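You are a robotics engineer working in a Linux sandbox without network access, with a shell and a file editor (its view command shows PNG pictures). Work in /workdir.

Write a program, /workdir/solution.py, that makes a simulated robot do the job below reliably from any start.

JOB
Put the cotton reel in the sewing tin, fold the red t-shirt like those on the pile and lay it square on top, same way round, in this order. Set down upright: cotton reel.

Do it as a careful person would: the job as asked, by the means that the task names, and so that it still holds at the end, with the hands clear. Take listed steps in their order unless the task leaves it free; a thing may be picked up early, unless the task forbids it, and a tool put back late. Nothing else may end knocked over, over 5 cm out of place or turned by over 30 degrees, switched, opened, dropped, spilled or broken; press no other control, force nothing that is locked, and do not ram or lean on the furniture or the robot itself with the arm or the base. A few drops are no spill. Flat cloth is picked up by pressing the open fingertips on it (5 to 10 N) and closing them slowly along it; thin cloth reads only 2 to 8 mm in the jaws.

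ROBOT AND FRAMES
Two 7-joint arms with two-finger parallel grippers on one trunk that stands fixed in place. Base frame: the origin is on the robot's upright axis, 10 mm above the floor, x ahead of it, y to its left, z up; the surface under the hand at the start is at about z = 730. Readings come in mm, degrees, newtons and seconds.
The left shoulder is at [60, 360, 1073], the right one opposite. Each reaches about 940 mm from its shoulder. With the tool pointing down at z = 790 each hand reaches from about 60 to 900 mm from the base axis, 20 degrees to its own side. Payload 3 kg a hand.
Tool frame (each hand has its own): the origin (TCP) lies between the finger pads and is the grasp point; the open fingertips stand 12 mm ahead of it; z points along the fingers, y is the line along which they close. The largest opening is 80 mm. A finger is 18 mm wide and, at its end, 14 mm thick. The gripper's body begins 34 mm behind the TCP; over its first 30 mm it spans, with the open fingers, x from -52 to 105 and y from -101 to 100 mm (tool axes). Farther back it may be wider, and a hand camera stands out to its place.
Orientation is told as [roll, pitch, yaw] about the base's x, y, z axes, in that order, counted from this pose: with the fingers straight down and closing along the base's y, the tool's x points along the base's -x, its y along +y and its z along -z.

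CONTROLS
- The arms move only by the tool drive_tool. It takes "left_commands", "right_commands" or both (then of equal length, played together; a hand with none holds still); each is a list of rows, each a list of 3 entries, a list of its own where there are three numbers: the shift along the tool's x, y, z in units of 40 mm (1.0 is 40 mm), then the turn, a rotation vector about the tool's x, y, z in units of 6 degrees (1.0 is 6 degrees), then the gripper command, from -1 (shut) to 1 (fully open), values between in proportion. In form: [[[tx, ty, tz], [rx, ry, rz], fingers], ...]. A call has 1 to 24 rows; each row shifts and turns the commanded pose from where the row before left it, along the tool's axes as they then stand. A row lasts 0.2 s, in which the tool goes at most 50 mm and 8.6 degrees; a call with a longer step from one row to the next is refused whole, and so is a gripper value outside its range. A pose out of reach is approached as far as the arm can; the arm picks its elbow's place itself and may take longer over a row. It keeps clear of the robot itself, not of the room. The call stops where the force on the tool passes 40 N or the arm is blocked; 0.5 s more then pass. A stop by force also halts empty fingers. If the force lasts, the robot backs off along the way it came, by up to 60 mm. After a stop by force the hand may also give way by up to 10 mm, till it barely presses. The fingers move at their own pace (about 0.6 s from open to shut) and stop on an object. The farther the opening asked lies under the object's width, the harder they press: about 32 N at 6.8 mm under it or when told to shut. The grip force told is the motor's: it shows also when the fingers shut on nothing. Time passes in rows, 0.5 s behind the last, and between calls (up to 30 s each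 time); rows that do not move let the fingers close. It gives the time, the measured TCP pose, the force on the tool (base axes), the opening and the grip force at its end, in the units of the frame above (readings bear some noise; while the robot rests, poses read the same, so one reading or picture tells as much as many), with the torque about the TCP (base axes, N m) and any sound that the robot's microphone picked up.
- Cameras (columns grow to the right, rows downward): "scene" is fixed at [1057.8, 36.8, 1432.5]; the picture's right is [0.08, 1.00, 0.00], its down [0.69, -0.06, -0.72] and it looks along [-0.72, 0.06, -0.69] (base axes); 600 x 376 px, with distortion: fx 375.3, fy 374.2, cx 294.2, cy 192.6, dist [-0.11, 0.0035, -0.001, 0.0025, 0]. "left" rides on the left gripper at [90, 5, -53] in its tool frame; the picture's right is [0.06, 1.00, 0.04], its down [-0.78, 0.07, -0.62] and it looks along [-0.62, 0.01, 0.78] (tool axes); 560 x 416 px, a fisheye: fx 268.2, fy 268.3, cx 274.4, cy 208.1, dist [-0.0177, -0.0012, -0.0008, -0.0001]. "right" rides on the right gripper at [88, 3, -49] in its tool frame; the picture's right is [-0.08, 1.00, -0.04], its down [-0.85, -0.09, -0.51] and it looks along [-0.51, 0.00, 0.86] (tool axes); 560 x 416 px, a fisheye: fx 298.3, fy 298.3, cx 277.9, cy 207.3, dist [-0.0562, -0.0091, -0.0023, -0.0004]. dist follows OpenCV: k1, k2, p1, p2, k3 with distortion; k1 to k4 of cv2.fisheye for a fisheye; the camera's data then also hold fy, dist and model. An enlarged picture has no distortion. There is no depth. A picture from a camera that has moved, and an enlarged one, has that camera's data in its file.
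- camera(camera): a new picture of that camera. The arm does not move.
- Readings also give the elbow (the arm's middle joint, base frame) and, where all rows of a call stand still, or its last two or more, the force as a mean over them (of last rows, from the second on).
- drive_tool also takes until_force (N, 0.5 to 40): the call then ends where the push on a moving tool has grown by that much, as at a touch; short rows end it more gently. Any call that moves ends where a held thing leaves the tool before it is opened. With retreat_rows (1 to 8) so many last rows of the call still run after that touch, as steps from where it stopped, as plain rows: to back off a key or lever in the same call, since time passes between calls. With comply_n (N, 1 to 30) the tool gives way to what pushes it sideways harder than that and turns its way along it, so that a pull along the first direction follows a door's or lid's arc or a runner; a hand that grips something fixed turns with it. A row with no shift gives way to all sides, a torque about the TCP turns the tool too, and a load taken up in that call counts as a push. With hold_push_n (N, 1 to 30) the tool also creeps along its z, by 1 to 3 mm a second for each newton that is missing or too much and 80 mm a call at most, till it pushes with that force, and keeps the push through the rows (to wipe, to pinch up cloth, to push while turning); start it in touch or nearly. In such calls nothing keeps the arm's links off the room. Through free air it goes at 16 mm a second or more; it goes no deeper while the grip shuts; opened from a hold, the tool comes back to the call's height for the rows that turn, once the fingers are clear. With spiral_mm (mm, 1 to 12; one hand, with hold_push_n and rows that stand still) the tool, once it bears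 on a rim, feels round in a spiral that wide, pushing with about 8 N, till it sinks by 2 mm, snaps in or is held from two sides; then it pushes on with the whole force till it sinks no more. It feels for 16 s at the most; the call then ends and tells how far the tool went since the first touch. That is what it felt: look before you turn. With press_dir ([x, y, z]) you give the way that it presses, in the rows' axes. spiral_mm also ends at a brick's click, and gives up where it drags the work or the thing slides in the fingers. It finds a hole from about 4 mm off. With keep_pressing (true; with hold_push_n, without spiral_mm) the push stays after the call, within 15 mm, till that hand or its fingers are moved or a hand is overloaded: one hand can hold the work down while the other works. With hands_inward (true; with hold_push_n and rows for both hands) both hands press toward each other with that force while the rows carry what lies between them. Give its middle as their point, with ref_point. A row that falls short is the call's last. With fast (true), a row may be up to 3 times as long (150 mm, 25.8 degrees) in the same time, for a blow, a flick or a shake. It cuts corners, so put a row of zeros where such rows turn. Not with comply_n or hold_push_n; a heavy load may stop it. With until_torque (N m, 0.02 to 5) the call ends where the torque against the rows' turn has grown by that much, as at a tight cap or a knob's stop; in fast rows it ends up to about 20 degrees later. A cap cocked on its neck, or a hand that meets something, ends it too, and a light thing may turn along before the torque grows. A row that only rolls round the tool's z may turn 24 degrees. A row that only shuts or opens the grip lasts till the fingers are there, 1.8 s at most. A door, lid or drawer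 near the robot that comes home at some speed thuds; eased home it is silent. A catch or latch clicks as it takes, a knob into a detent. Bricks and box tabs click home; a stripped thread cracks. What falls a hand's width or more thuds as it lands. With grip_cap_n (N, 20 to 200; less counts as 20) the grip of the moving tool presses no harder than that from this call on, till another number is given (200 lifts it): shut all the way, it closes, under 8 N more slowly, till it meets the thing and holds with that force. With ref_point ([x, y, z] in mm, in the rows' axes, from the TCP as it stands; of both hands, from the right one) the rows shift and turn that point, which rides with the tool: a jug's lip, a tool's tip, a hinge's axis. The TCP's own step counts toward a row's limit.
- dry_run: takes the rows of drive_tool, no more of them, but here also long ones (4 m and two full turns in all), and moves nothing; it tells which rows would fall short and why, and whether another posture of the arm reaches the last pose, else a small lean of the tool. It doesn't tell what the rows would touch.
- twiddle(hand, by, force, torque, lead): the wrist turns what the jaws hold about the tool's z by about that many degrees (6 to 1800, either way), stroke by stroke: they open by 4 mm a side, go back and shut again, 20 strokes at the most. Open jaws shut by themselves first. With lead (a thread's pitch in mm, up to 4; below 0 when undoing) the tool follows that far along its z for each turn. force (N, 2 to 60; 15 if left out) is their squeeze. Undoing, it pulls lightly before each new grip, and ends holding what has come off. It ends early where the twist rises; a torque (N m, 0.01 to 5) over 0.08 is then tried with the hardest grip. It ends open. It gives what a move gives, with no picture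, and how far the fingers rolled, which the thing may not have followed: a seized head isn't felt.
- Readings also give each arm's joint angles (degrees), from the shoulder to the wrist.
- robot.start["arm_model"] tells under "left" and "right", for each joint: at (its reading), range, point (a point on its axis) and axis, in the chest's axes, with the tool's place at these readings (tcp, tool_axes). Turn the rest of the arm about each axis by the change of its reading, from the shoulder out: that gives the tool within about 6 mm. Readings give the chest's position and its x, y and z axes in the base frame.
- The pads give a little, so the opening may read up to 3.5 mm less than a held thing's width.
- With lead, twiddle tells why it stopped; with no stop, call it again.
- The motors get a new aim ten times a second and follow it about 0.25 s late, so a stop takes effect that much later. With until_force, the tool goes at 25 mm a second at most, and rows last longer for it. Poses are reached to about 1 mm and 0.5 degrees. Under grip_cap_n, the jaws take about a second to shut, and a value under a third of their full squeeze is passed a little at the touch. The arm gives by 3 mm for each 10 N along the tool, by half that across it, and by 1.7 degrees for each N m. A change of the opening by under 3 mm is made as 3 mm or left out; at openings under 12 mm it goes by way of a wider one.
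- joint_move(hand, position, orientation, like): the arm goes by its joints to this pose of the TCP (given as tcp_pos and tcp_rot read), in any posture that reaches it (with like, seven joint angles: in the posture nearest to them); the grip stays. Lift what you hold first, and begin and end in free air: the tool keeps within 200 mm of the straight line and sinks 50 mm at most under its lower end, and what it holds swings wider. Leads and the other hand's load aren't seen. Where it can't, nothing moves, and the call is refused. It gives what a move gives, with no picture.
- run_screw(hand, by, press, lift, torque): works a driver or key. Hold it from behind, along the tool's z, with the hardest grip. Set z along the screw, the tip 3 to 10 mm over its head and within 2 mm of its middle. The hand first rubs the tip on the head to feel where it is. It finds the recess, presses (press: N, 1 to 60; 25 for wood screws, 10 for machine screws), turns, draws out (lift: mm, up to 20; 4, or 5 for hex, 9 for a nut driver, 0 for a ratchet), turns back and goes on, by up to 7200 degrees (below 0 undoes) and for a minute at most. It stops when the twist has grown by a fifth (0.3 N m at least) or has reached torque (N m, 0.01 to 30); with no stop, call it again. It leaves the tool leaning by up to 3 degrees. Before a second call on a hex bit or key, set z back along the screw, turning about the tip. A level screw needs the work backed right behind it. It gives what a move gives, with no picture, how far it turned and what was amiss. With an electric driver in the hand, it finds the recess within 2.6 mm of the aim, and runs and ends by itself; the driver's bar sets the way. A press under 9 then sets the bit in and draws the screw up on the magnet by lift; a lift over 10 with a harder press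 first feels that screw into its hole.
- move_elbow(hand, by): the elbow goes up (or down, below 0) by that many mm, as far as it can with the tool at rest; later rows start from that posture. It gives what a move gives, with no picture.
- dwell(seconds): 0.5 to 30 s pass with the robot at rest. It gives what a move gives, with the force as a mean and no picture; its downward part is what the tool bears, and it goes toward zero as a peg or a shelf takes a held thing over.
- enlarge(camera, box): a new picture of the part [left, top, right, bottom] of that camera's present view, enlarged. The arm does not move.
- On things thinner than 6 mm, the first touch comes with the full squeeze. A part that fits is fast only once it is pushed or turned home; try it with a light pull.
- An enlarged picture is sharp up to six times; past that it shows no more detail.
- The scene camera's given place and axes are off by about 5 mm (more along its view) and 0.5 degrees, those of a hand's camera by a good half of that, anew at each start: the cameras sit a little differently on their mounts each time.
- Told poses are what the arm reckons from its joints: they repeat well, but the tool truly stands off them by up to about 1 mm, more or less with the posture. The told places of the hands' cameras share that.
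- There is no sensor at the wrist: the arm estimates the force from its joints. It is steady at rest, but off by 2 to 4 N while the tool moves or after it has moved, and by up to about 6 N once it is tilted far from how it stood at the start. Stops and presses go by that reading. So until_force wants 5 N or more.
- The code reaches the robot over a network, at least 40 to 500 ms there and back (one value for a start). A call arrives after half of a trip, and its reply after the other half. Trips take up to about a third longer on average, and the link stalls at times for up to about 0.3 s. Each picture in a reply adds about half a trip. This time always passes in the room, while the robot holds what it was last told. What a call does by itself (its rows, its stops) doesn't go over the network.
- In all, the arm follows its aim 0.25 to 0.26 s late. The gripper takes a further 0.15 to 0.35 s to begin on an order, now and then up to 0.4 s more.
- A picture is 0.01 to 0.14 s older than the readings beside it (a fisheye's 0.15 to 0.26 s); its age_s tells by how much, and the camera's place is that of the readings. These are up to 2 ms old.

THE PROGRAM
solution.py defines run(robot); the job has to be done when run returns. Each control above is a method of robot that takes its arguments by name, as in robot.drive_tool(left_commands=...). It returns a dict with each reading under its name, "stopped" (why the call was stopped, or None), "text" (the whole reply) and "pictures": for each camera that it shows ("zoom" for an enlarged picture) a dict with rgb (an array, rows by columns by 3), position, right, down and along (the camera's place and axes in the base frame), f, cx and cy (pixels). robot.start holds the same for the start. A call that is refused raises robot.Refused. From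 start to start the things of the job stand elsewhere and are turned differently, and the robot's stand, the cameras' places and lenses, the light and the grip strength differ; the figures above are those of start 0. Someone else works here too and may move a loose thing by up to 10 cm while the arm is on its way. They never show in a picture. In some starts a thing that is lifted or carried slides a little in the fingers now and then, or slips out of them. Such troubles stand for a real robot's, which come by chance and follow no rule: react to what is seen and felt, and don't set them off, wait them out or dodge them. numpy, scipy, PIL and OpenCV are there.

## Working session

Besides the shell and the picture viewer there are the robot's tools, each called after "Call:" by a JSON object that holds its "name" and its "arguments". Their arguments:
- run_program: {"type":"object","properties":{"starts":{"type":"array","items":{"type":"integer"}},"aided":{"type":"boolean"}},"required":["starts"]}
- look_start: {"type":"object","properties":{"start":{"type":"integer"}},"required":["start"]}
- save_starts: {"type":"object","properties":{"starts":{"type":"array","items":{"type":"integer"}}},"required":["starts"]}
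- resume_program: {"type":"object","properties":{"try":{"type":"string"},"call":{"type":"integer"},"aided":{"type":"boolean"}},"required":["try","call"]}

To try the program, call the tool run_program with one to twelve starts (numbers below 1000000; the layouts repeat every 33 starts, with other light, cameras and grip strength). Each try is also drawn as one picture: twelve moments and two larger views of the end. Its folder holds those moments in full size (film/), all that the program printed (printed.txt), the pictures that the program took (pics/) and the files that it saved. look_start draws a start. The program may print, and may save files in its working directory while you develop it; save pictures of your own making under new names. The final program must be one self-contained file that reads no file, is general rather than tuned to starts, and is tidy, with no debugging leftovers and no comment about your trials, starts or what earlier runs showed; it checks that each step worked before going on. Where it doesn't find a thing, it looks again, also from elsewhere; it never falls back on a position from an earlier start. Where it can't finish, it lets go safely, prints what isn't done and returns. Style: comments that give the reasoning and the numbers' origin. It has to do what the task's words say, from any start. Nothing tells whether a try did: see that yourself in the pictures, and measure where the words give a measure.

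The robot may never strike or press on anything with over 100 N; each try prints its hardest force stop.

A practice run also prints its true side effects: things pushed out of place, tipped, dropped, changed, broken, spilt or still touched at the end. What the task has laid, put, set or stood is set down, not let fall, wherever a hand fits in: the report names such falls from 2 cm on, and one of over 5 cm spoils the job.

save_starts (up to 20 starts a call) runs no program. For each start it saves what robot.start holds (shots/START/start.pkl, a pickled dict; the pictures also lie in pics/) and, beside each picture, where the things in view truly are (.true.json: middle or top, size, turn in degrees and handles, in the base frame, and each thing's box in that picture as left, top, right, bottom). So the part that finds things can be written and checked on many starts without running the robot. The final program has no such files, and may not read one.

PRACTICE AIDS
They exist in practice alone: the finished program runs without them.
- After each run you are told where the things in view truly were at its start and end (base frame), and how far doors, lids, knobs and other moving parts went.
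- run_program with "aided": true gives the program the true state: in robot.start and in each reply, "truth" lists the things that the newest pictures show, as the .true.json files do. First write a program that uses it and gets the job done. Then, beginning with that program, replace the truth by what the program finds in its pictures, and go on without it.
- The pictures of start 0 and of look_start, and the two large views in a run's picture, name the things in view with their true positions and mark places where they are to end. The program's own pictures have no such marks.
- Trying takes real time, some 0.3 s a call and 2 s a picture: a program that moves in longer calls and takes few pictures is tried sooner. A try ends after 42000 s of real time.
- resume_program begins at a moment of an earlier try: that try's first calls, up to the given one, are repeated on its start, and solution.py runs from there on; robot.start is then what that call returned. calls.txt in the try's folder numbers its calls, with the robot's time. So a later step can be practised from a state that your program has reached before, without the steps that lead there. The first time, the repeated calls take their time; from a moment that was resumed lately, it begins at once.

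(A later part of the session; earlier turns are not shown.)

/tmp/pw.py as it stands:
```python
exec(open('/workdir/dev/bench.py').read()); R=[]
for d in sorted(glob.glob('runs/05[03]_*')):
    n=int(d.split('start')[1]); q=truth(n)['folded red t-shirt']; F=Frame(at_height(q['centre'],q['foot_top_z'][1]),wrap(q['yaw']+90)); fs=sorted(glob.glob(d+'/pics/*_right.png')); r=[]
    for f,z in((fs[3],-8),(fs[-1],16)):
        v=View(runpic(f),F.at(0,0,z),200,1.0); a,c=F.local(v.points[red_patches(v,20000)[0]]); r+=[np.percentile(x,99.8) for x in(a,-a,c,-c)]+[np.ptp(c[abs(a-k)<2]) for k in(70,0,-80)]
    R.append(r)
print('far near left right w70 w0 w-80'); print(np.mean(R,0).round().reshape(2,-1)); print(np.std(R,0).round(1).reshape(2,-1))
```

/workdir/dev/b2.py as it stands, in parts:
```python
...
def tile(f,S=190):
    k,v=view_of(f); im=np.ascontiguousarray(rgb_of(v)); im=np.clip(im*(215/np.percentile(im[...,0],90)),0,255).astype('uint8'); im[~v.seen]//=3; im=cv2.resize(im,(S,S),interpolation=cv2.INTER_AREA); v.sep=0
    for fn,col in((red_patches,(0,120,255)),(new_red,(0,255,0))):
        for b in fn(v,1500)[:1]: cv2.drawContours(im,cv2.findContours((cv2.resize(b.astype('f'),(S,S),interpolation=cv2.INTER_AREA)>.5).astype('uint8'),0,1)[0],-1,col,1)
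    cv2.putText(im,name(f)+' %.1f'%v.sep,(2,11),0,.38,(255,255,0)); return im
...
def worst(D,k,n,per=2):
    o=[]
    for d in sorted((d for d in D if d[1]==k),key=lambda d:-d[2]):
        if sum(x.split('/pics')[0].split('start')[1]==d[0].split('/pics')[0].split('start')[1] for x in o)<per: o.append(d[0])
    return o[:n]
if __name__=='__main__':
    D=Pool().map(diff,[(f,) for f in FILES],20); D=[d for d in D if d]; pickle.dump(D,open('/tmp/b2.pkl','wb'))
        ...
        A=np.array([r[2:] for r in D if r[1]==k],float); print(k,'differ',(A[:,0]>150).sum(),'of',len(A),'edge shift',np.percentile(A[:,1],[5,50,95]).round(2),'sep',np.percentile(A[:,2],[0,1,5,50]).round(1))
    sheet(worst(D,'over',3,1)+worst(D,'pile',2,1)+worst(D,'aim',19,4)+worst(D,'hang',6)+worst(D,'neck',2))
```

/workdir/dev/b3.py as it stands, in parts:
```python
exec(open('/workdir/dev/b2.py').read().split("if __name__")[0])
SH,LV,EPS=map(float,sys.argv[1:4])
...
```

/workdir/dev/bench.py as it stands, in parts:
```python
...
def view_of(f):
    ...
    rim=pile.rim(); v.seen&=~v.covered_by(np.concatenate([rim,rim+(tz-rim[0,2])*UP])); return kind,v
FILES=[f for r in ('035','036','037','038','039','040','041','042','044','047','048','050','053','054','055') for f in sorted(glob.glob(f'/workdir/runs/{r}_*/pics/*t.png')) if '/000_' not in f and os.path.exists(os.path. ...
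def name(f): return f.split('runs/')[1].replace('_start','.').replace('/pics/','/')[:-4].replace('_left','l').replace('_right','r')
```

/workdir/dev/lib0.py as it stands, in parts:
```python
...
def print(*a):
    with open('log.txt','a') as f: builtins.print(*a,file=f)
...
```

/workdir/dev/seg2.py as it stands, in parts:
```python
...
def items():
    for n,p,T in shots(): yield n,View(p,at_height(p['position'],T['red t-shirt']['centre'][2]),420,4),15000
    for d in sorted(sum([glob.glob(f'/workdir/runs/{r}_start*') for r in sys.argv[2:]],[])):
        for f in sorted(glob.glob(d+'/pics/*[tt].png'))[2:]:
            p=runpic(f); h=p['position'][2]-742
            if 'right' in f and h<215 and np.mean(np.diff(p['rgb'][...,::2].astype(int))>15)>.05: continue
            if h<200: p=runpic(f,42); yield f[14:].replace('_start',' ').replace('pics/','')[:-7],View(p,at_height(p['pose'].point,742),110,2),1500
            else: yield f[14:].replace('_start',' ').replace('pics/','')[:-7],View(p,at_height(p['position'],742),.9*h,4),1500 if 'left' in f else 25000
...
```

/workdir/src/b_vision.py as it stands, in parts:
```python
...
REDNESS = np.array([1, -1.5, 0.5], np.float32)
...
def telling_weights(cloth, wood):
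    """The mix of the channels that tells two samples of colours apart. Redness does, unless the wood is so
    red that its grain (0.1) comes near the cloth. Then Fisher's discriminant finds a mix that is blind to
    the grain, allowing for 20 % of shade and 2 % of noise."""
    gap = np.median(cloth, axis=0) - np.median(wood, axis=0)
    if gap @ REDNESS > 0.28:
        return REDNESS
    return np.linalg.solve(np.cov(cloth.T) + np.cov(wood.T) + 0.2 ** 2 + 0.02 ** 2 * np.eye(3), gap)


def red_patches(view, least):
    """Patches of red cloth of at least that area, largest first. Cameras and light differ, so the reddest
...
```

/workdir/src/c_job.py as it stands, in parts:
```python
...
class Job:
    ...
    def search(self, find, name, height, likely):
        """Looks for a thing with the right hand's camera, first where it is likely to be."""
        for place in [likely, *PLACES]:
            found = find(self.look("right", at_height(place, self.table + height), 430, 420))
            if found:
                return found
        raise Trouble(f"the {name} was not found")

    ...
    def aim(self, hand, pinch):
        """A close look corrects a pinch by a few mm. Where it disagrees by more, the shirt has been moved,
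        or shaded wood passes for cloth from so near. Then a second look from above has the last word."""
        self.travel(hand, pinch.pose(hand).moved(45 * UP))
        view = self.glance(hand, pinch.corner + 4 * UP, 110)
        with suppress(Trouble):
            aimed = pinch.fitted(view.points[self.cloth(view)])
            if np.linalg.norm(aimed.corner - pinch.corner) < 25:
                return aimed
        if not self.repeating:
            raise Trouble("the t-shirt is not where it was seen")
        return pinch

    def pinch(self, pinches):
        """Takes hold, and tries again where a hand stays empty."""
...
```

Call:
{"name": "run_program", "arguments": {"starts": [232,218,102,195,231,216,229,234], "aided": true}}

```text
start 232: the program ran to its end; ended at 507 s after 278 calls; force stops 0; side effects: none; picture: runs/054_start232/film.png
truly, at the start (base frame, mm): cotton reel middle [342.0, -21.0, 769.0], turned 152.0 degrees; sewing tin top [673.0, -219.0, 749.0], turned -19.0 degrees; red t-shirt middle [579.0, 242.0, 747.0], its own corners (two of the hem, then the upper outer ends) [[337.0, 36.0, 747.0], [303.0, 399.0, 748.0], [680.0, 527.0, 748.0], [730.0, -20.0, 748.0]], the middle of its top edge [802.0, 262.0, 747.0], 100% lying open; sewing tin middle [673.0, -219.0, 770.0], turned -19.0 degrees; folded red t-shirt middle [440.0, -224.0, 797.0], turned -80.0 degrees; folded red t-shirt middle [441.0, -219.0, 776.0], turned -79.0 degrees; folded red t-shirt middle [449.0, -226.0, 755.0], turned -82.0 degrees
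truly, at the end (base frame, mm): cotton reel middle [674.0, -223.0, 773.0], turned 152.0 degrees; sewing tin top [673.0, -219.0, 749.0], turned -19.0 degrees; red t-shirt middle [446.0, -227.0, 821.0], its own corners (two of the hem, then the upper outer ends) [[534.0, -163.0, 811.0], [538.0, -298.0, 814.0], [498.0, -185.0, 819.0], [507.0, -253.0, 831.0]], the middle of its top edge [566.0, -202.0, 797.0], 29% lying open; sewing tin middle [673.0, -219.0, 770.0], turned -19.0 degrees; folded red t-shirt middle [440.0, -224.0, 797.0], turned -80.0 degrees; folded red t-shirt middle [441.0, -219.0, 776.0], turned -79.0 degrees; folded red t-shirt middle [449.0, -226.0, 755.0], turned -82.0 degrees
Done: the reel stands in the tin and the folded t-shirt lies on the pile.

start 218: the program ran to its end; ended at 493 s after 263 calls; force stops 0; side effects: none; picture: runs/054_start218/film.png
truly, at the start (base frame, mm): cotton reel middle [426.0, -7.0, 770.0], turned 21.0 degrees; sewing tin top [631.0, -43.0, 749.0], turned 6.0 degrees; red t-shirt middle [525.0, 283.0, 747.0], its own corners (two of the hem, then the upper outer ends) [[301.0, 58.0, 747.0], [237.0, 417.0, 748.0], [602.0, 576.0, 748.0], [698.0, 35.0, 748.0]], the middle of its top edge [745.0, 322.0, 746.0], 100% lying open; folded red t-shirt middle [417.0, -181.0, 797.0], turned -84.0 degrees; folded red t-shirt middle [417.0, -180.0, 776.0], turned -83.0 degrees; sewing tin middle [631.0, -43.0, 769.0], turned 6.0 degrees; folded red t-shirt middle [421.0, -187.0, 755.0], turned -85.0 degrees
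truly, at the end (base frame, mm): cotton reel middle [633.0, -53.0, 774.0], turned 21.0 degrees; red t-shirt middle [414.0, -176.0, 820.0], its own corners (two of the hem, then the upper outer ends) [[503.0, -111.0, 811.0], [524.0, -196.0, 812.0], [461.0, -128.0, 832.0], [465.0, -210.0, 832.0]], the middle of its top edge [533.0, -167.0, 808.0], 27% lying open; folded red t-shirt middle [417.0, -181.0, 797.0], turned -84.0 degrees; folded red t-shirt middle [417.0, -180.0, 776.0], turned -83.0 degrees; folded red t-shirt middle [421.0, -187.0, 755.0], turned -85.0 degrees; sewing tin middle [632.0, -43.0, 769.0], turned 6.0 degrees
Done: the reel stands in the tin and the folded t-shirt lies on the pile.

start 102: the program ran to its end; ended at 509 s after 274 calls; force stops 1, the hardest at 46 N; side effects: none; picture: runs/054_start102/film.png
truly, at the start (base frame, mm): cotton reel middle [422.0, 16.0, 772.0], turned 18.0 degrees; sewing tin top [813.0, -153.0, 754.0], turned 2.0 degrees; red t-shirt middle [687.0, 285.0, 752.0], its own corners (two of the hem, then the upper outer ends) [[399.0, 152.0, 751.0], [465.0, 511.0, 752.0], [862.0, 532.0, 752.0], [763.0, -8.0, 752.0]], the middle of its top edge [908.0, 244.0, 751.0], 100% lying open; folded red t-shirt middle [425.0, -160.0, 802.0], turned -105.0 degrees; folded red t-shirt middle [422.0, -160.0, 781.0], turned -104.0 degrees; folded red t-shirt middle [426.0, -169.0, 760.0], turned -107.0 degrees; sewing tin middle [813.0, -153.0, 774.0], turned 2.0 degrees
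truly, at the end (base frame, mm): cotton reel middle [814.0, -159.0, 776.0], turned 18.0 degrees; sewing tin top [813.0, -153.0, 754.0], turned 2.0 degrees; red t-shirt middle [419.0, -161.0, 825.0], its own corners (two of the hem, then the upper outer ends) [[530.0, -147.0, 817.0], [505.0, -241.0, 817.0], [478.0, -145.0, 835.0], [468.0, -208.0, 832.0]], the middle of its top edge [537.0, -195.0, 813.0], 29% lying open; folded red t-shirt middle [425.0, -160.0, 802.0], turned -105.0 degrees; folded red t-shirt middle [426.0, -169.0, 760.0], turned -107.0 degrees; folded red t-shirt middle [422.0, -160.0, 781.0], turned -104.0 degrees; sewing tin middle [813.0, -153.0, 774.0], turned 2.0 degrees
Done: the reel stands in the tin and the folded t-shirt lies on the pile.

start 195: the program ran to its end; ended at 486 s after 257 calls; force stops 0; side effects: none; picture: runs/054_start195/film.png
truly, at the start (base frame, mm): cotton reel middle [338.0, -13.0, 753.0], turned -4.0 degrees; sewing tin top [675.0, -182.0, 734.0], turned 41.0 degrees; red t-shirt middle [600.0, 243.0, 733.0], its own corners (two of the hem, then the upper outer ends) [[334.0, 69.0, 732.0], [347.0, 434.0, 733.0], [736.0, 513.0, 733.0], [718.0, -36.0, 733.0]], the middle of its top edge [824.0, 235.0, 732.0], 100% lying open; sewing tin middle [675.0, -182.0, 755.0], turned 41.0 degrees; folded red t-shirt middle [392.0, -238.0, 782.0], turned -95.0 degrees; folded red t-shirt middle [394.0, -236.0, 761.0], turned -93.0 degrees; folded red t-shirt middle [397.0, -244.0, 741.0], turned -96.0 degrees
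truly, at the end (base frame, mm): cotton reel middle [678.0, -185.0, 757.0], turned -5.0 degrees; sewing tin top [675.0, -182.0, 734.0], turned 41.0 degrees; red t-shirt middle [387.0, -244.0, 805.0], its own corners (two of the hem, then the upper outer ends) [[489.0, -204.0, 807.0], [469.0, -312.0, 807.0], [443.0, -208.0, 810.0], [436.0, -293.0, 812.0]], the middle of its top edge [512.0, -262.0, 790.0], 29% lying open; folded red t-shirt middle [392.0, -238.0, 782.0], turned -95.0 degrees; sewing tin middle [675.0, -182.0, 755.0], turned 41.0 degrees; folded red t-shirt middle [394.0, -236.0, 761.0], turned -93.0 degrees; folded red t-shirt middle [397.0, -244.0, 741.0], turned -96.0 degrees
Done: the reel stands in the tin and the folded t-shirt lies on the pile.

start 231: the program ran to its end; ended at 514 s after 251 calls; force stops 0; side effects: none; picture: runs/054_start231/film.png
truly, at the start (base frame, mm): cotton reel middle [302.0, 78.0, 756.0], turned 178.0 degrees; sewing tin top [670.0, -136.0, 735.0], turned -11.0 degrees; red t-shirt middle [649.0, 250.0, 733.0], its own corners (two of the hem, then the upper outer ends) [[392.0, 64.0, 732.0], [387.0, 428.0, 733.0], [772.0, 527.0, 733.0], [781.0, -22.0, 733.0]], the middle of its top edge [873.0, 254.0, 732.0], 100% lying open; folded red t-shirt middle [434.0, -210.0, 782.0], turned -91.0 degrees; folded red t-shirt middle [432.0, -209.0, 761.0], turned -90.0 degrees; folded red t-shirt middle [437.0, -217.0, 741.0], turned -93.0 degrees; sewing tin middle [670.0, -136.0, 757.0], turned -11.0 degrees
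truly, at the end (base frame, mm): cotton reel middle [671.0, -134.0, 760.0], turned 178.0 degrees; sewing tin top [670.0, -136.0, 735.0], turned -11.0 degrees; red t-shirt middle [426.0, -215.0, 807.0], its own corners (two of the hem, then the upper outer ends) [[500.0, -178.0, 814.0], [511.0, -267.0, 808.0], [482.0, -180.0, 807.0], [474.0, -263.0, 822.0]], the middle of its top edge [555.0, -224.0, 792.0], 28% lying open; folded red t-shirt middle [434.0, -210.0, 782.0], turned -91.0 degrees; folded red t-shirt middle [432.0, -209.0, 761.0], turned -90.0 degrees; folded red t-shirt middle [437.0, -217.0, 741.0], turned -93.0 degrees; sewing tin middle [670.0, -136.0, 757.0], turned -11.0 degrees
Done: the reel stands in the tin and the folded t-shirt lies on the pile.

start 216: the program ran to its end; ended at 526 s after 258 calls; force stops 0; side effects: none; picture: runs/054_start216/film.png
truly, at the start (base frame, mm): cotton reel middle [282.0, 42.0, 773.0], turned 14.0 degrees; sewing tin top [659.0, -83.0, 754.0], turned 46.0 degrees; red t-shirt middle [515.0, 331.0, 752.0], its own corners (two of the hem, then the upper outer ends) [[269.0, 129.0, 751.0], [242.0, 493.0, 752.0], [621.0, 614.0, 752.0], [662.0, 66.0, 752.0]], the middle of its top edge [738.0, 347.0, 751.0], 100% lying open; folded red t-shirt middle [387.0, -170.0, 801.0], turned -89.0 degrees; folded red t-shirt middle [384.0, -170.0, 781.0], turned -88.0 degrees; folded red t-shirt middle [391.0, -178.0, 760.0], turned -91.0 degrees; sewing tin middle [659.0, -83.0, 775.0], turned 46.0 degrees
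truly, at the end (base frame, mm): cotton reel middle [663.0, -78.0, 777.0], turned 15.0 degrees; sewing tin top [659.0, -83.0, 754.0], turned 46.0 degrees; red t-shirt middle [375.0, -169.0, 825.0], its own corners (two of the hem, then the upper outer ends) [[471.0, -92.0, 823.0], [477.0, -189.0, 827.0], [431.0, -129.0, 819.0], [426.0, -214.0, 829.0]], the middle of its top edge [503.0, -165.0, 813.0], 29% lying open; folded red t-shirt middle [387.0, -170.0, 801.0], turned -89.0 degrees; folded red t-shirt middle [391.0, -178.0, 760.0], turned -91.0 degrees; folded red t-shirt middle [384.0, -170.0, 781.0], turned -88.0 degrees; sewing tin middle [659.0, -83.0, 775.0], turned 46.0 degrees
Done: the reel stands in the tin and the folded t-shirt lies on the pile.

start 229: the program ran to its end; ended at 513 s after 256 calls; force stops 0; side effects: none; picture: runs/054_start229/film.png
truly, at the start (base frame, mm): cotton reel middle [347.0, -14.0, 765.0], turned 8.0 degrees; sewing tin top [811.0, -106.0, 746.0], turned 34.0 degrees; red t-shirt middle [575.0, 261.0, 744.0], its own corners (two of the hem, then the upper outer ends) [[359.0, 29.0, 743.0], [283.0, 385.0, 744.0], [641.0, 556.0, 745.0], [756.0, 20.0, 745.0]], the middle of its top edge [794.0, 308.0, 743.0], 100% lying open; folded red t-shirt middle [486.0, -204.0, 794.0], turned -75.0 degrees; folded red t-shirt middle [486.0, -199.0, 773.0], turned -74.0 degrees; folded red t-shirt middle [494.0, -204.0, 752.0], turned -77.0 degrees; sewing tin middle [811.0, -106.0, 766.0], turned 34.0 degrees
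truly, at the end (base frame, mm): cotton reel middle [814.0, -100.0, 769.0], turned 9.0 degrees; sewing tin top [811.0, -106.0, 746.0], turned 34.0 degrees; red t-shirt middle [479.0, -208.0, 816.0], its own corners (two of the hem, then the upper outer ends) [[560.0, -146.0, 813.0], [598.0, -253.0, 808.0], [522.0, -160.0, 813.0], [537.0, -221.0, 816.0]], the middle of its top edge [601.0, -172.0, 804.0], 29% lying open; folded red t-shirt middle [486.0, -204.0, 794.0], turned -75.0 degrees; folded red t-shirt middle [486.0, -199.0, 773.0], turned -74.0 degrees; folded red t-shirt middle [494.0, -204.0, 752.0], turned -77.0 degrees; sewing tin middle [811.0, -106.0, 766.0], turned 34.0 degrees
Done: the reel stands in the tin and the folded t-shirt lies on the pile.

start 234: the program ran to its end; ended at 539 s after 258 calls; force stops 0; side effects: none; picture: runs/054_start234/film.png
truly, at the start (base frame, mm): cotton reel middle [422.0, 16.0, 772.0], turned 18.0 degrees; sewing tin top [813.0, -153.0, 754.0], turned 2.0 degrees; red t-shirt middle [687.0, 285.0, 752.0], its own corners (two of the hem, then the upper outer ends) [[399.0, 152.0, 751.0], [465.0, 511.0, 752.0], [862.0, 532.0, 752.0], [763.0, -8.0, 752.0]], the middle of its top edge [908.0, 244.0, 751.0], 100% lying open; folded red t-shirt middle [425.0, -160.0, 802.0], turned -105.0 degrees; folded red t-shirt middle [422.0, -160.0, 781.0], turned -104.0 degrees; folded red t-shirt middle [426.0, -169.0, 760.0], turned -107.0 degrees; sewing tin middle [813.0, -153.0, 774.0], turned 2.0 degrees
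truly, at the end (base frame, mm): cotton reel middle [814.0, -154.0, 776.0], turned 18.0 degrees; sewing tin top [813.0, -153.0, 754.0], turned 2.0 degrees; red t-shirt middle [412.0, -159.0, 825.0], its own corners (two of the hem, then the upper outer ends) [[519.0, -155.0, 827.0], [503.0, -225.0, 821.0], [469.0, -137.0, 822.0], [434.0, -208.0, 830.0]], the middle of its top edge [527.0, -196.0, 814.0], 28% lying open; folded red t-shirt middle [425.0, -160.0, 802.0], turned -105.0 degrees; folded red t-shirt middle [426.0, -169.0, 760.0], turned -107.0 degrees; folded red t-shirt middle [422.0, -160.0, 781.0], turned -104.0 degrees; sewing tin middle [813.0, -153.0, 774.0], turned 2.0 degrees
Done: the reel stands in the tin and the folded t-shirt lies on the pile.
```

```bash
cd /workdir; cat src/a_base.py src/b_vision.py src/c_job.py > solution.py; bash dev/logs.sh 054 'TROUBLE|STOP|MISS|FAIL|SHORT' 130 | head -40; python3 dev/fin.py 054; sed -i 's/05\[03\]_/'"'"'+sys.argv[1]+'"'"'_/' /tmp/pw.py; cp /tmp/pw.py dev/pw.py; python3 dev/pw.py 054
```

```text
== 102
 #167 STOP in row 14 (left hand): the force on the tool passed its limit at 46 N (the readings are from
 TROUBLE the arm was stopped in row 14 (left hand): the force on the tool passed its limit at 46 N (the readi ['fold_in_half','pin
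== 195
 TROUBLE the t-shirt is not where it was seen ['lift_packet','pinch','aim']
== 216
== 218
 TROUBLE the t-shirt is not where it was seen ['fold_in_half','pinch','aim']
== 229
== 231
== 232
 TROUBLE the t-shirt is not where it was seen ['fold_side','pinch','aim']
 TROUBLE the t-shirt is not where it was seen ['fold_in_half','pinch','aim']
== 234
start  size   far near left right (beyond the top shirt) turn  rise
 102  240x223   -6    2    0    7    0.1   22
 195  244x221   -0    0   -9   16   -1.3   21
 216  263x230    3   16   10    4    2.0   29
 218  231x208   -5   -9    8  -15    3.5   13
 229  255x235    2    8    4   16   -0.4   31
 231  256x220    3    8   -8   12   -0.5   30
 232  226x224  -12   -6    1    8   -0.0   22
 234  250x227   -7   13    2   10   -1.4   28
far near left right w70 w0 w-80
[[114. 114.  99. 105. 206. 206. 190.]
 [117. 124. 106. 113. 222. 216. 205.]]
[[2.7 3.  1.6 4.  3.8 4.  4.4]
 [5.3 8.2 6.4 9.2 7.5 8.4 7.1]]
```

View /tmp/a.png

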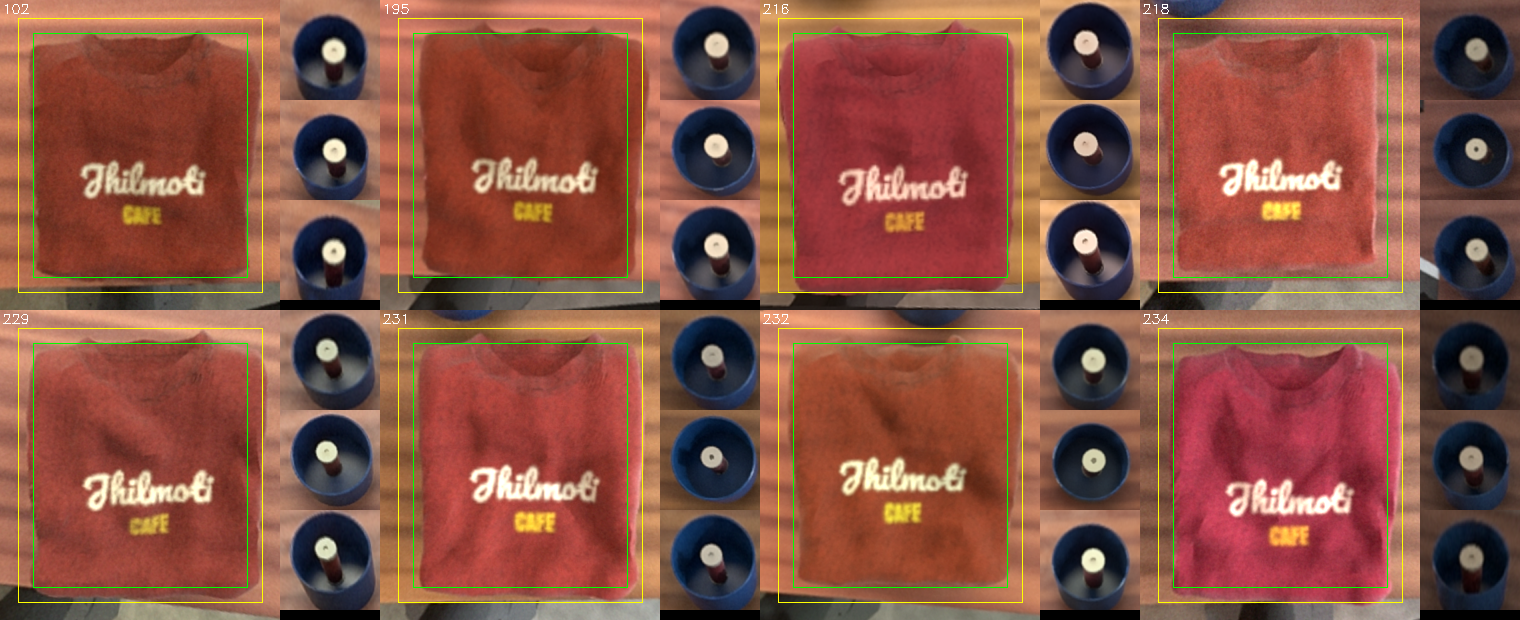

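```bash
cd /workdir && grep -n -B5 -A8 ' STOP' runs/054_start102/log.txt | cut -c1-210; sed -n 163,170p runs/054_start102/calls.txt; cat dev/m_k3.py; for n in 211 218; do ls runs/050_start$n/pics/*.png | xargs -n1 basename | tr '\n' ' ' | sed 's/.png//g;s/_right/r/g;s/_left/l/g' | cut -c80-; echo; done
```

```text
30-#148-154 t285 slide [ 0. 85.  0.]
31-#154-159 t296 see_strip [664. 151. 754.] h-12.5 481x203
32-    STRIP own [[-214, 6, 5], [-229, 16, 19], [152, -48, 19], [132, 45, 1]] neck [237, -10, -3] cor [[230, 96], [-241, 85], [-242, -73], [225, -113]] top 24
33-#159-162 t301 aim left [-6. 23.] bite 30
34-#162-165 t307 aim right [-0.  5.] bite 30
35:  #167 STOP in row 14 (left hand): the force on the tool passed its limit at 46 N (the readings are from
36-  TROUBLE the arm was stopped in row 14 (left hand): the force on the tool passed its limit at 46 N (the readi ['fold_in_half', 'pinch', 'close_on']
37-#170-176 t329 see_strip [666. 151. 754.] h-12.4 477x203
38-    STRIP own [[-217, 6, 6], [-233, 18, 15], [149, -48, 19], [129, 45, 1]] neck [234, -10, -3] cor [[227, 96], [-242, 79], [-234, -75], [222, -113]] top 24
39-#176-179 t334 aim left [0. 0.] bite 30
40-#179-182 t340 aim right [1. 6.] bite 30
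41-#182-184 t345 close_on l w4.2 g39 z16 r w4.5 g39 z17
42-#191-198 t370 see_packet [660. 154. 750.] h169.0 240x211
43-    PACK own [[-98, 0, 6], [-118, -7, 4], [-32, 44, 10], [-6, -47, 5]] neck [-110, 9, 1] cor [[-103, -97], [112, -97], [116, 106], [-98, 112]] top 32
163 305.9 s drive_tool
164 307.0 s dwell
165 307.1 s camera
166 308.7 s drive_tool
167 312.4 s drive_tool
168 313.4 s drive_tool
169 314.7 s drive_tool
170 315.7 s drive_tool
LAY=%s
@guarded
def run(j):
    H=j.hands; R=H.robot.r; j.table=Z=752; j.park('left'); j.park('right'); note(H.reading['left_joint angles'],H.reading['right_joint angles'])
    for n in range(33):
        o,h,p,ph,t,td=LAY[n]
        j.shirt=Frame(at_height(o,Z),h); j.pile=Box(at_height(p,Z+60),ph,227,205); j.tin=Disc(at_height(t,Z+48),td,1,None); j.near_edge=j.shirt.at(*shirt_outline(1).T)[:,0].min()
        out=[]
        for side in (-1,1):
            O=shirt_outline(1); O[:,1]=np.maximum(O[:,1],-105 if side>0 else -999); j.see_shirt=lambda s:j.shirt.at(*O.T)
            def sl(pushing,shift): out.append(shift[:2]); j.shirt=Frame(j.shirt.origin+shift,h)
            j.slide_shirt=sl
            try: j.bring_side_in_reach(side,0)
            except Trouble as e: out.append('NOROOM')
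            P={h:p.pose(h) for h,p in j.side_pinches(side).items()}; A={h:j.fold_arc(h,P[h],side)[1::2] for h in P}
            hv={h:within_reach(h,P[h].moved(65*UP)) for h in P}; up=lambda z:within_reach('right',P['right'].moved((z-15)*UP))
            L=[hv['left']]*3+[P['left']]+A['left'][:2]+A['left'][:1]+[P['left']]+[hv['left']]*4
            Rr=[H.pose['right']]+[up(80).moved(np.array([30,-150,0])),up(30),P['right']]+A['right'][:2]+A['right'][:1]+[P['right'],up(45),up(60),up(80),up(105)]
            t=R.dry_run(left_commands=H._rows('left',L),right_commands=H._rows('right',Rr))['text']
            out+=[','.join(a+('a' if 'other arm' in b else 'j' if 'joint' in b else 'r') for a,b in re.findall(r'row (\d+): ([^;]*);',t)),'|']
        F=j.shirt; pp={k:Pinch(F.at(472,s*103),F.ahead,s*F.left,20,26,h-90*s).pose(k) for k,s in SIDE.items()}
        try: out+=[j.least_shift(pp,{},Box(F.at(240,0),h,490,210).rim())[:2],F.origin[0]-j.near_edge]
        except Trouble: out+=['NOROOM']
        note(n,*out)
 089l 093r 103l 120l 126l 141l 144r 154l 169l 174l 187l 190l 194r 203l 213l 218r 223r 226r 234l 246l 256l 260l 263r 268l 270r 282r 287r 291r 

 092l 105l 109r 116l 131l 135l 150l 153r 160l 176l 180l 193l 196l 204l 207l 210r 217l 226l 232r 237r 240r 247l 259l 271l 275l 278r 283l 285r 298r 303r 306r 
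```

```bash
cd /workdir && python3 - <<'E'
import re,glob,numpy as np,collections
D=collections.defaultdict(list); big=[]
for f in sum([glob.glob(f'runs/{r}_*/log.txt') for r in('041','042','044','048','054')],[]):
    for l in open(f):
        m=re.search(r' aim (\w+) \[\s*(\S+)\s+(\S+)\s*\] bite (\d+)',l)
        if m:
            v=float(m[2]),float(m[3]); D[m[1],m[4]].append(v)
            if np.hypot(*v)>12: big.append(f[5:-8].replace('_start','.')+' %s%s %d %d'%(m[1][0],m[4],*v))
for k,v in sorted(D.items()): print(k,len(v),np.mean(v,0).round(1),np.std(v,0).round(1))
print(big)
E
```

```text
('left', '18') 16 [1.1 5.1] [3.9 4. ]
('left', '26') 9 [-2.6 -2.4] [2.7 2.9]
('left', '30') 9 [-3.3  2.6] [2.8 8.3]
('right', '26') 25 [-0.4  3.4] [5.2 4.4]
('right', '30') 9 [-2.6  4.1] [2.3 6.8]
['054.102 l18 10 8', '054.102 l30 -6 23', '054.102 r26 -11 8', '054.232 r26 -2 12', '054.234 r26 -8 -9', '054.195 l18 6 12', '054.195 r30 -4 17']
```

```bash
cd /workdir && cat > dev/b4.py <<'E'
exec(open('/workdir/dev/b2.py').read().split("if __name__")[0])
N='053.232/119l 053.232/144l 053.232/387r 044.195/326l 044.102/298l 044.102/282l 042.102/280r 053.232/215r 053.232/224l 053.232/354l 053.232/137r 044.195/329r 053.233/254l 053.232/264r 053.232/260l 053.232/357r 053.232/091r 050.218/285r 053.223/266r 053.229/279r 053.232/286l 042.102/218l 044.195/271l 047.207/254r'.split()
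tw=telling_weights
def telling_weights(c,w):
    g=(np.median(c,0)-np.median(w,0))@REDNESS; print(' %.2f/%.1f'%(g,g/np.std(w@REDNESS)),end=''); return tw(c,w)
for n in N:
    print(n,end=''); red_patches(view_of('/workdir/runs/'+n[:-1].replace('.','_start').replace('/','/pics/')+('_left' if n[-1]=='l' else '_right')+'.png')[1],1500); print()
E
python3 dev/b4.py
```

```text
053.232/119l 0.28/1.8 0.28/2.1 0.28/2.5
053.232/144l 0.28/2.3 0.27/3.3 0.25/4.2
053.232/387r 0.18/2.7 0.18/3.0 0.18/3.2
044.195/326l 0.18/1.6 0.19/2.0 0.18/1.8
044.102/298l 0.25/1.6 0.25/1.8 0.25/2.2
044.102/282l 0.24/1.5 0.24/1.7 0.26/2.2
042.102/280r 0.29/5.7 0.29/6.0 0.28/5.1
053.232/215r 0.15/3.2 0.13/2.8 0.11/2.4
053.232/224l 0.13/1.4 0.12/1.0 0.13/0.9
053.232/354l 0.17/3.1 0.14/2.5 0.16/2.4
053.232/137r 0.16/3.8 0.16/3.6 0.15/3.4
044.195/329r 0.21/3.5 0.20/7.0 0.19/7.2
053.233/254l 0.29/8.1 0.28/11.9 0.28/11.1
053.232/264r 0.16/3.7 0.16/4.1 0.16/3.8
053.232/260l 0.20/2.2 0.20/2.1 0.19/2.0
053.232/357r 0.20/4.1 0.19/4.8 0.17/4.5
053.232/091r 0.15/3.7 0.14/3.7 0.13/3.4
050.218/285r 0.16/5.0 0.13/3.8 0.13/3.7
053.223/266r 0.18/6.2 0.17/5.9 0.16/5.7
053.229/279r 0.18/4.3 0.17/4.2 0.17/4.6
053.232/286l 0.27/6.0 0.27/5.9 0.27/5.7
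042.102/218l 0.29/5.8 0.28/6.2 0.28/5.7
044.195/271l 0.23/2.5 0.22/2.2 0.23/2.9
047.207/254r 0.32/6.0 0.30/6.1 0.28/5.6
```

```bash
cd /workdir && python3 - <<'E'
import sys; sys.path.insert(0,'/workdir/dev'); from ed import *
sub('src/b_vision.py','''    if gap @ REDNESS > 0.28:
        return REDNESS
''','''    if gap @ REDNESS > 0.32:
        return REDNESS
    wood = wood[wood @ REDNESS > np.median(wood @ REDNESS) - 0.1]   # without glare and the floor
''')
s=open('dev/b2.py').read().replace("((red_patches,(0,120,255)),(new_red,(0,255,0)))","((new_red,(0,120,255)),(red_patches,(0,255,0)))").replace("worst(D,'over',3,1)+worst(D,'pile',2,1)+worst(D,'aim',19,4)+worst(D,'hang',6)+worst(D,'neck',2)","worst(D,'over',2,1)+worst(D,'pile',1,1)+worst(D,'aim',23,6)+worst(D,'hang',4,1)+worst(D,'neck',2)")
open('dev/b2.py','w').write(s)
E
OMP_NUM_THREADS=1 python3 dev/b2.py 2>&1 | cut -c1-62
```

```text
over differ 12 of 1252 edge shift [-0.15 -0.03  0.25] sep [0. 
pile differ 1 of 269 edge shift [-0.13  0.01  0.11] sep [0. 0.
aim differ 65 of 770 edge shift [-0.34  0.01  0.97] sep [0. 0.
hang differ 13 of 172 edge shift [-1.37  0.08  0.59] sep [0. 0
neck differ 8 of 86 edge shift [-0.11  0.04  0.61] sep [0. 0. 
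```

View /tmp/a.png

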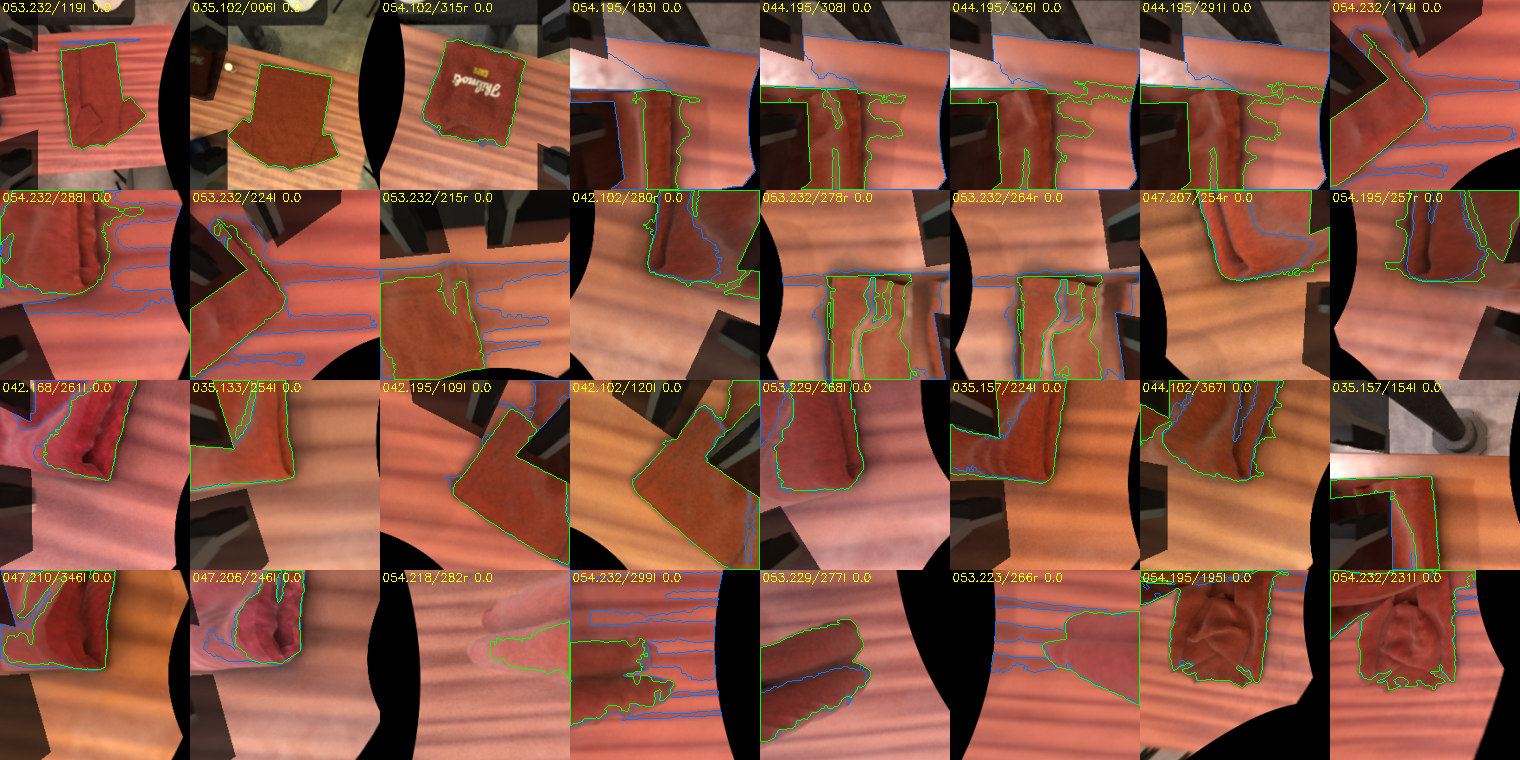

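```bash
cd /workdir && python3 - <<'E'
import sys; sys.path.insert(0,'/workdir/dev'); from ed import *
sub('src/c_job.py','''            if np.linalg.norm(aimed.corner - pinch.corner) < 25:
''','''            if np.linalg.norm(aimed.corner - pinch.corner) < 18:    # a finger's width
''')
E
cat src/a_base.py src/b_vision.py src/c_job.py > solution.py; python3 dev/lint.py solution.py; cp solution.py dev/cand4.py; python3 dev/seg3.py
```

```text
{'tin': 71, 'reel': 39, 'shirt': 164} 19
```

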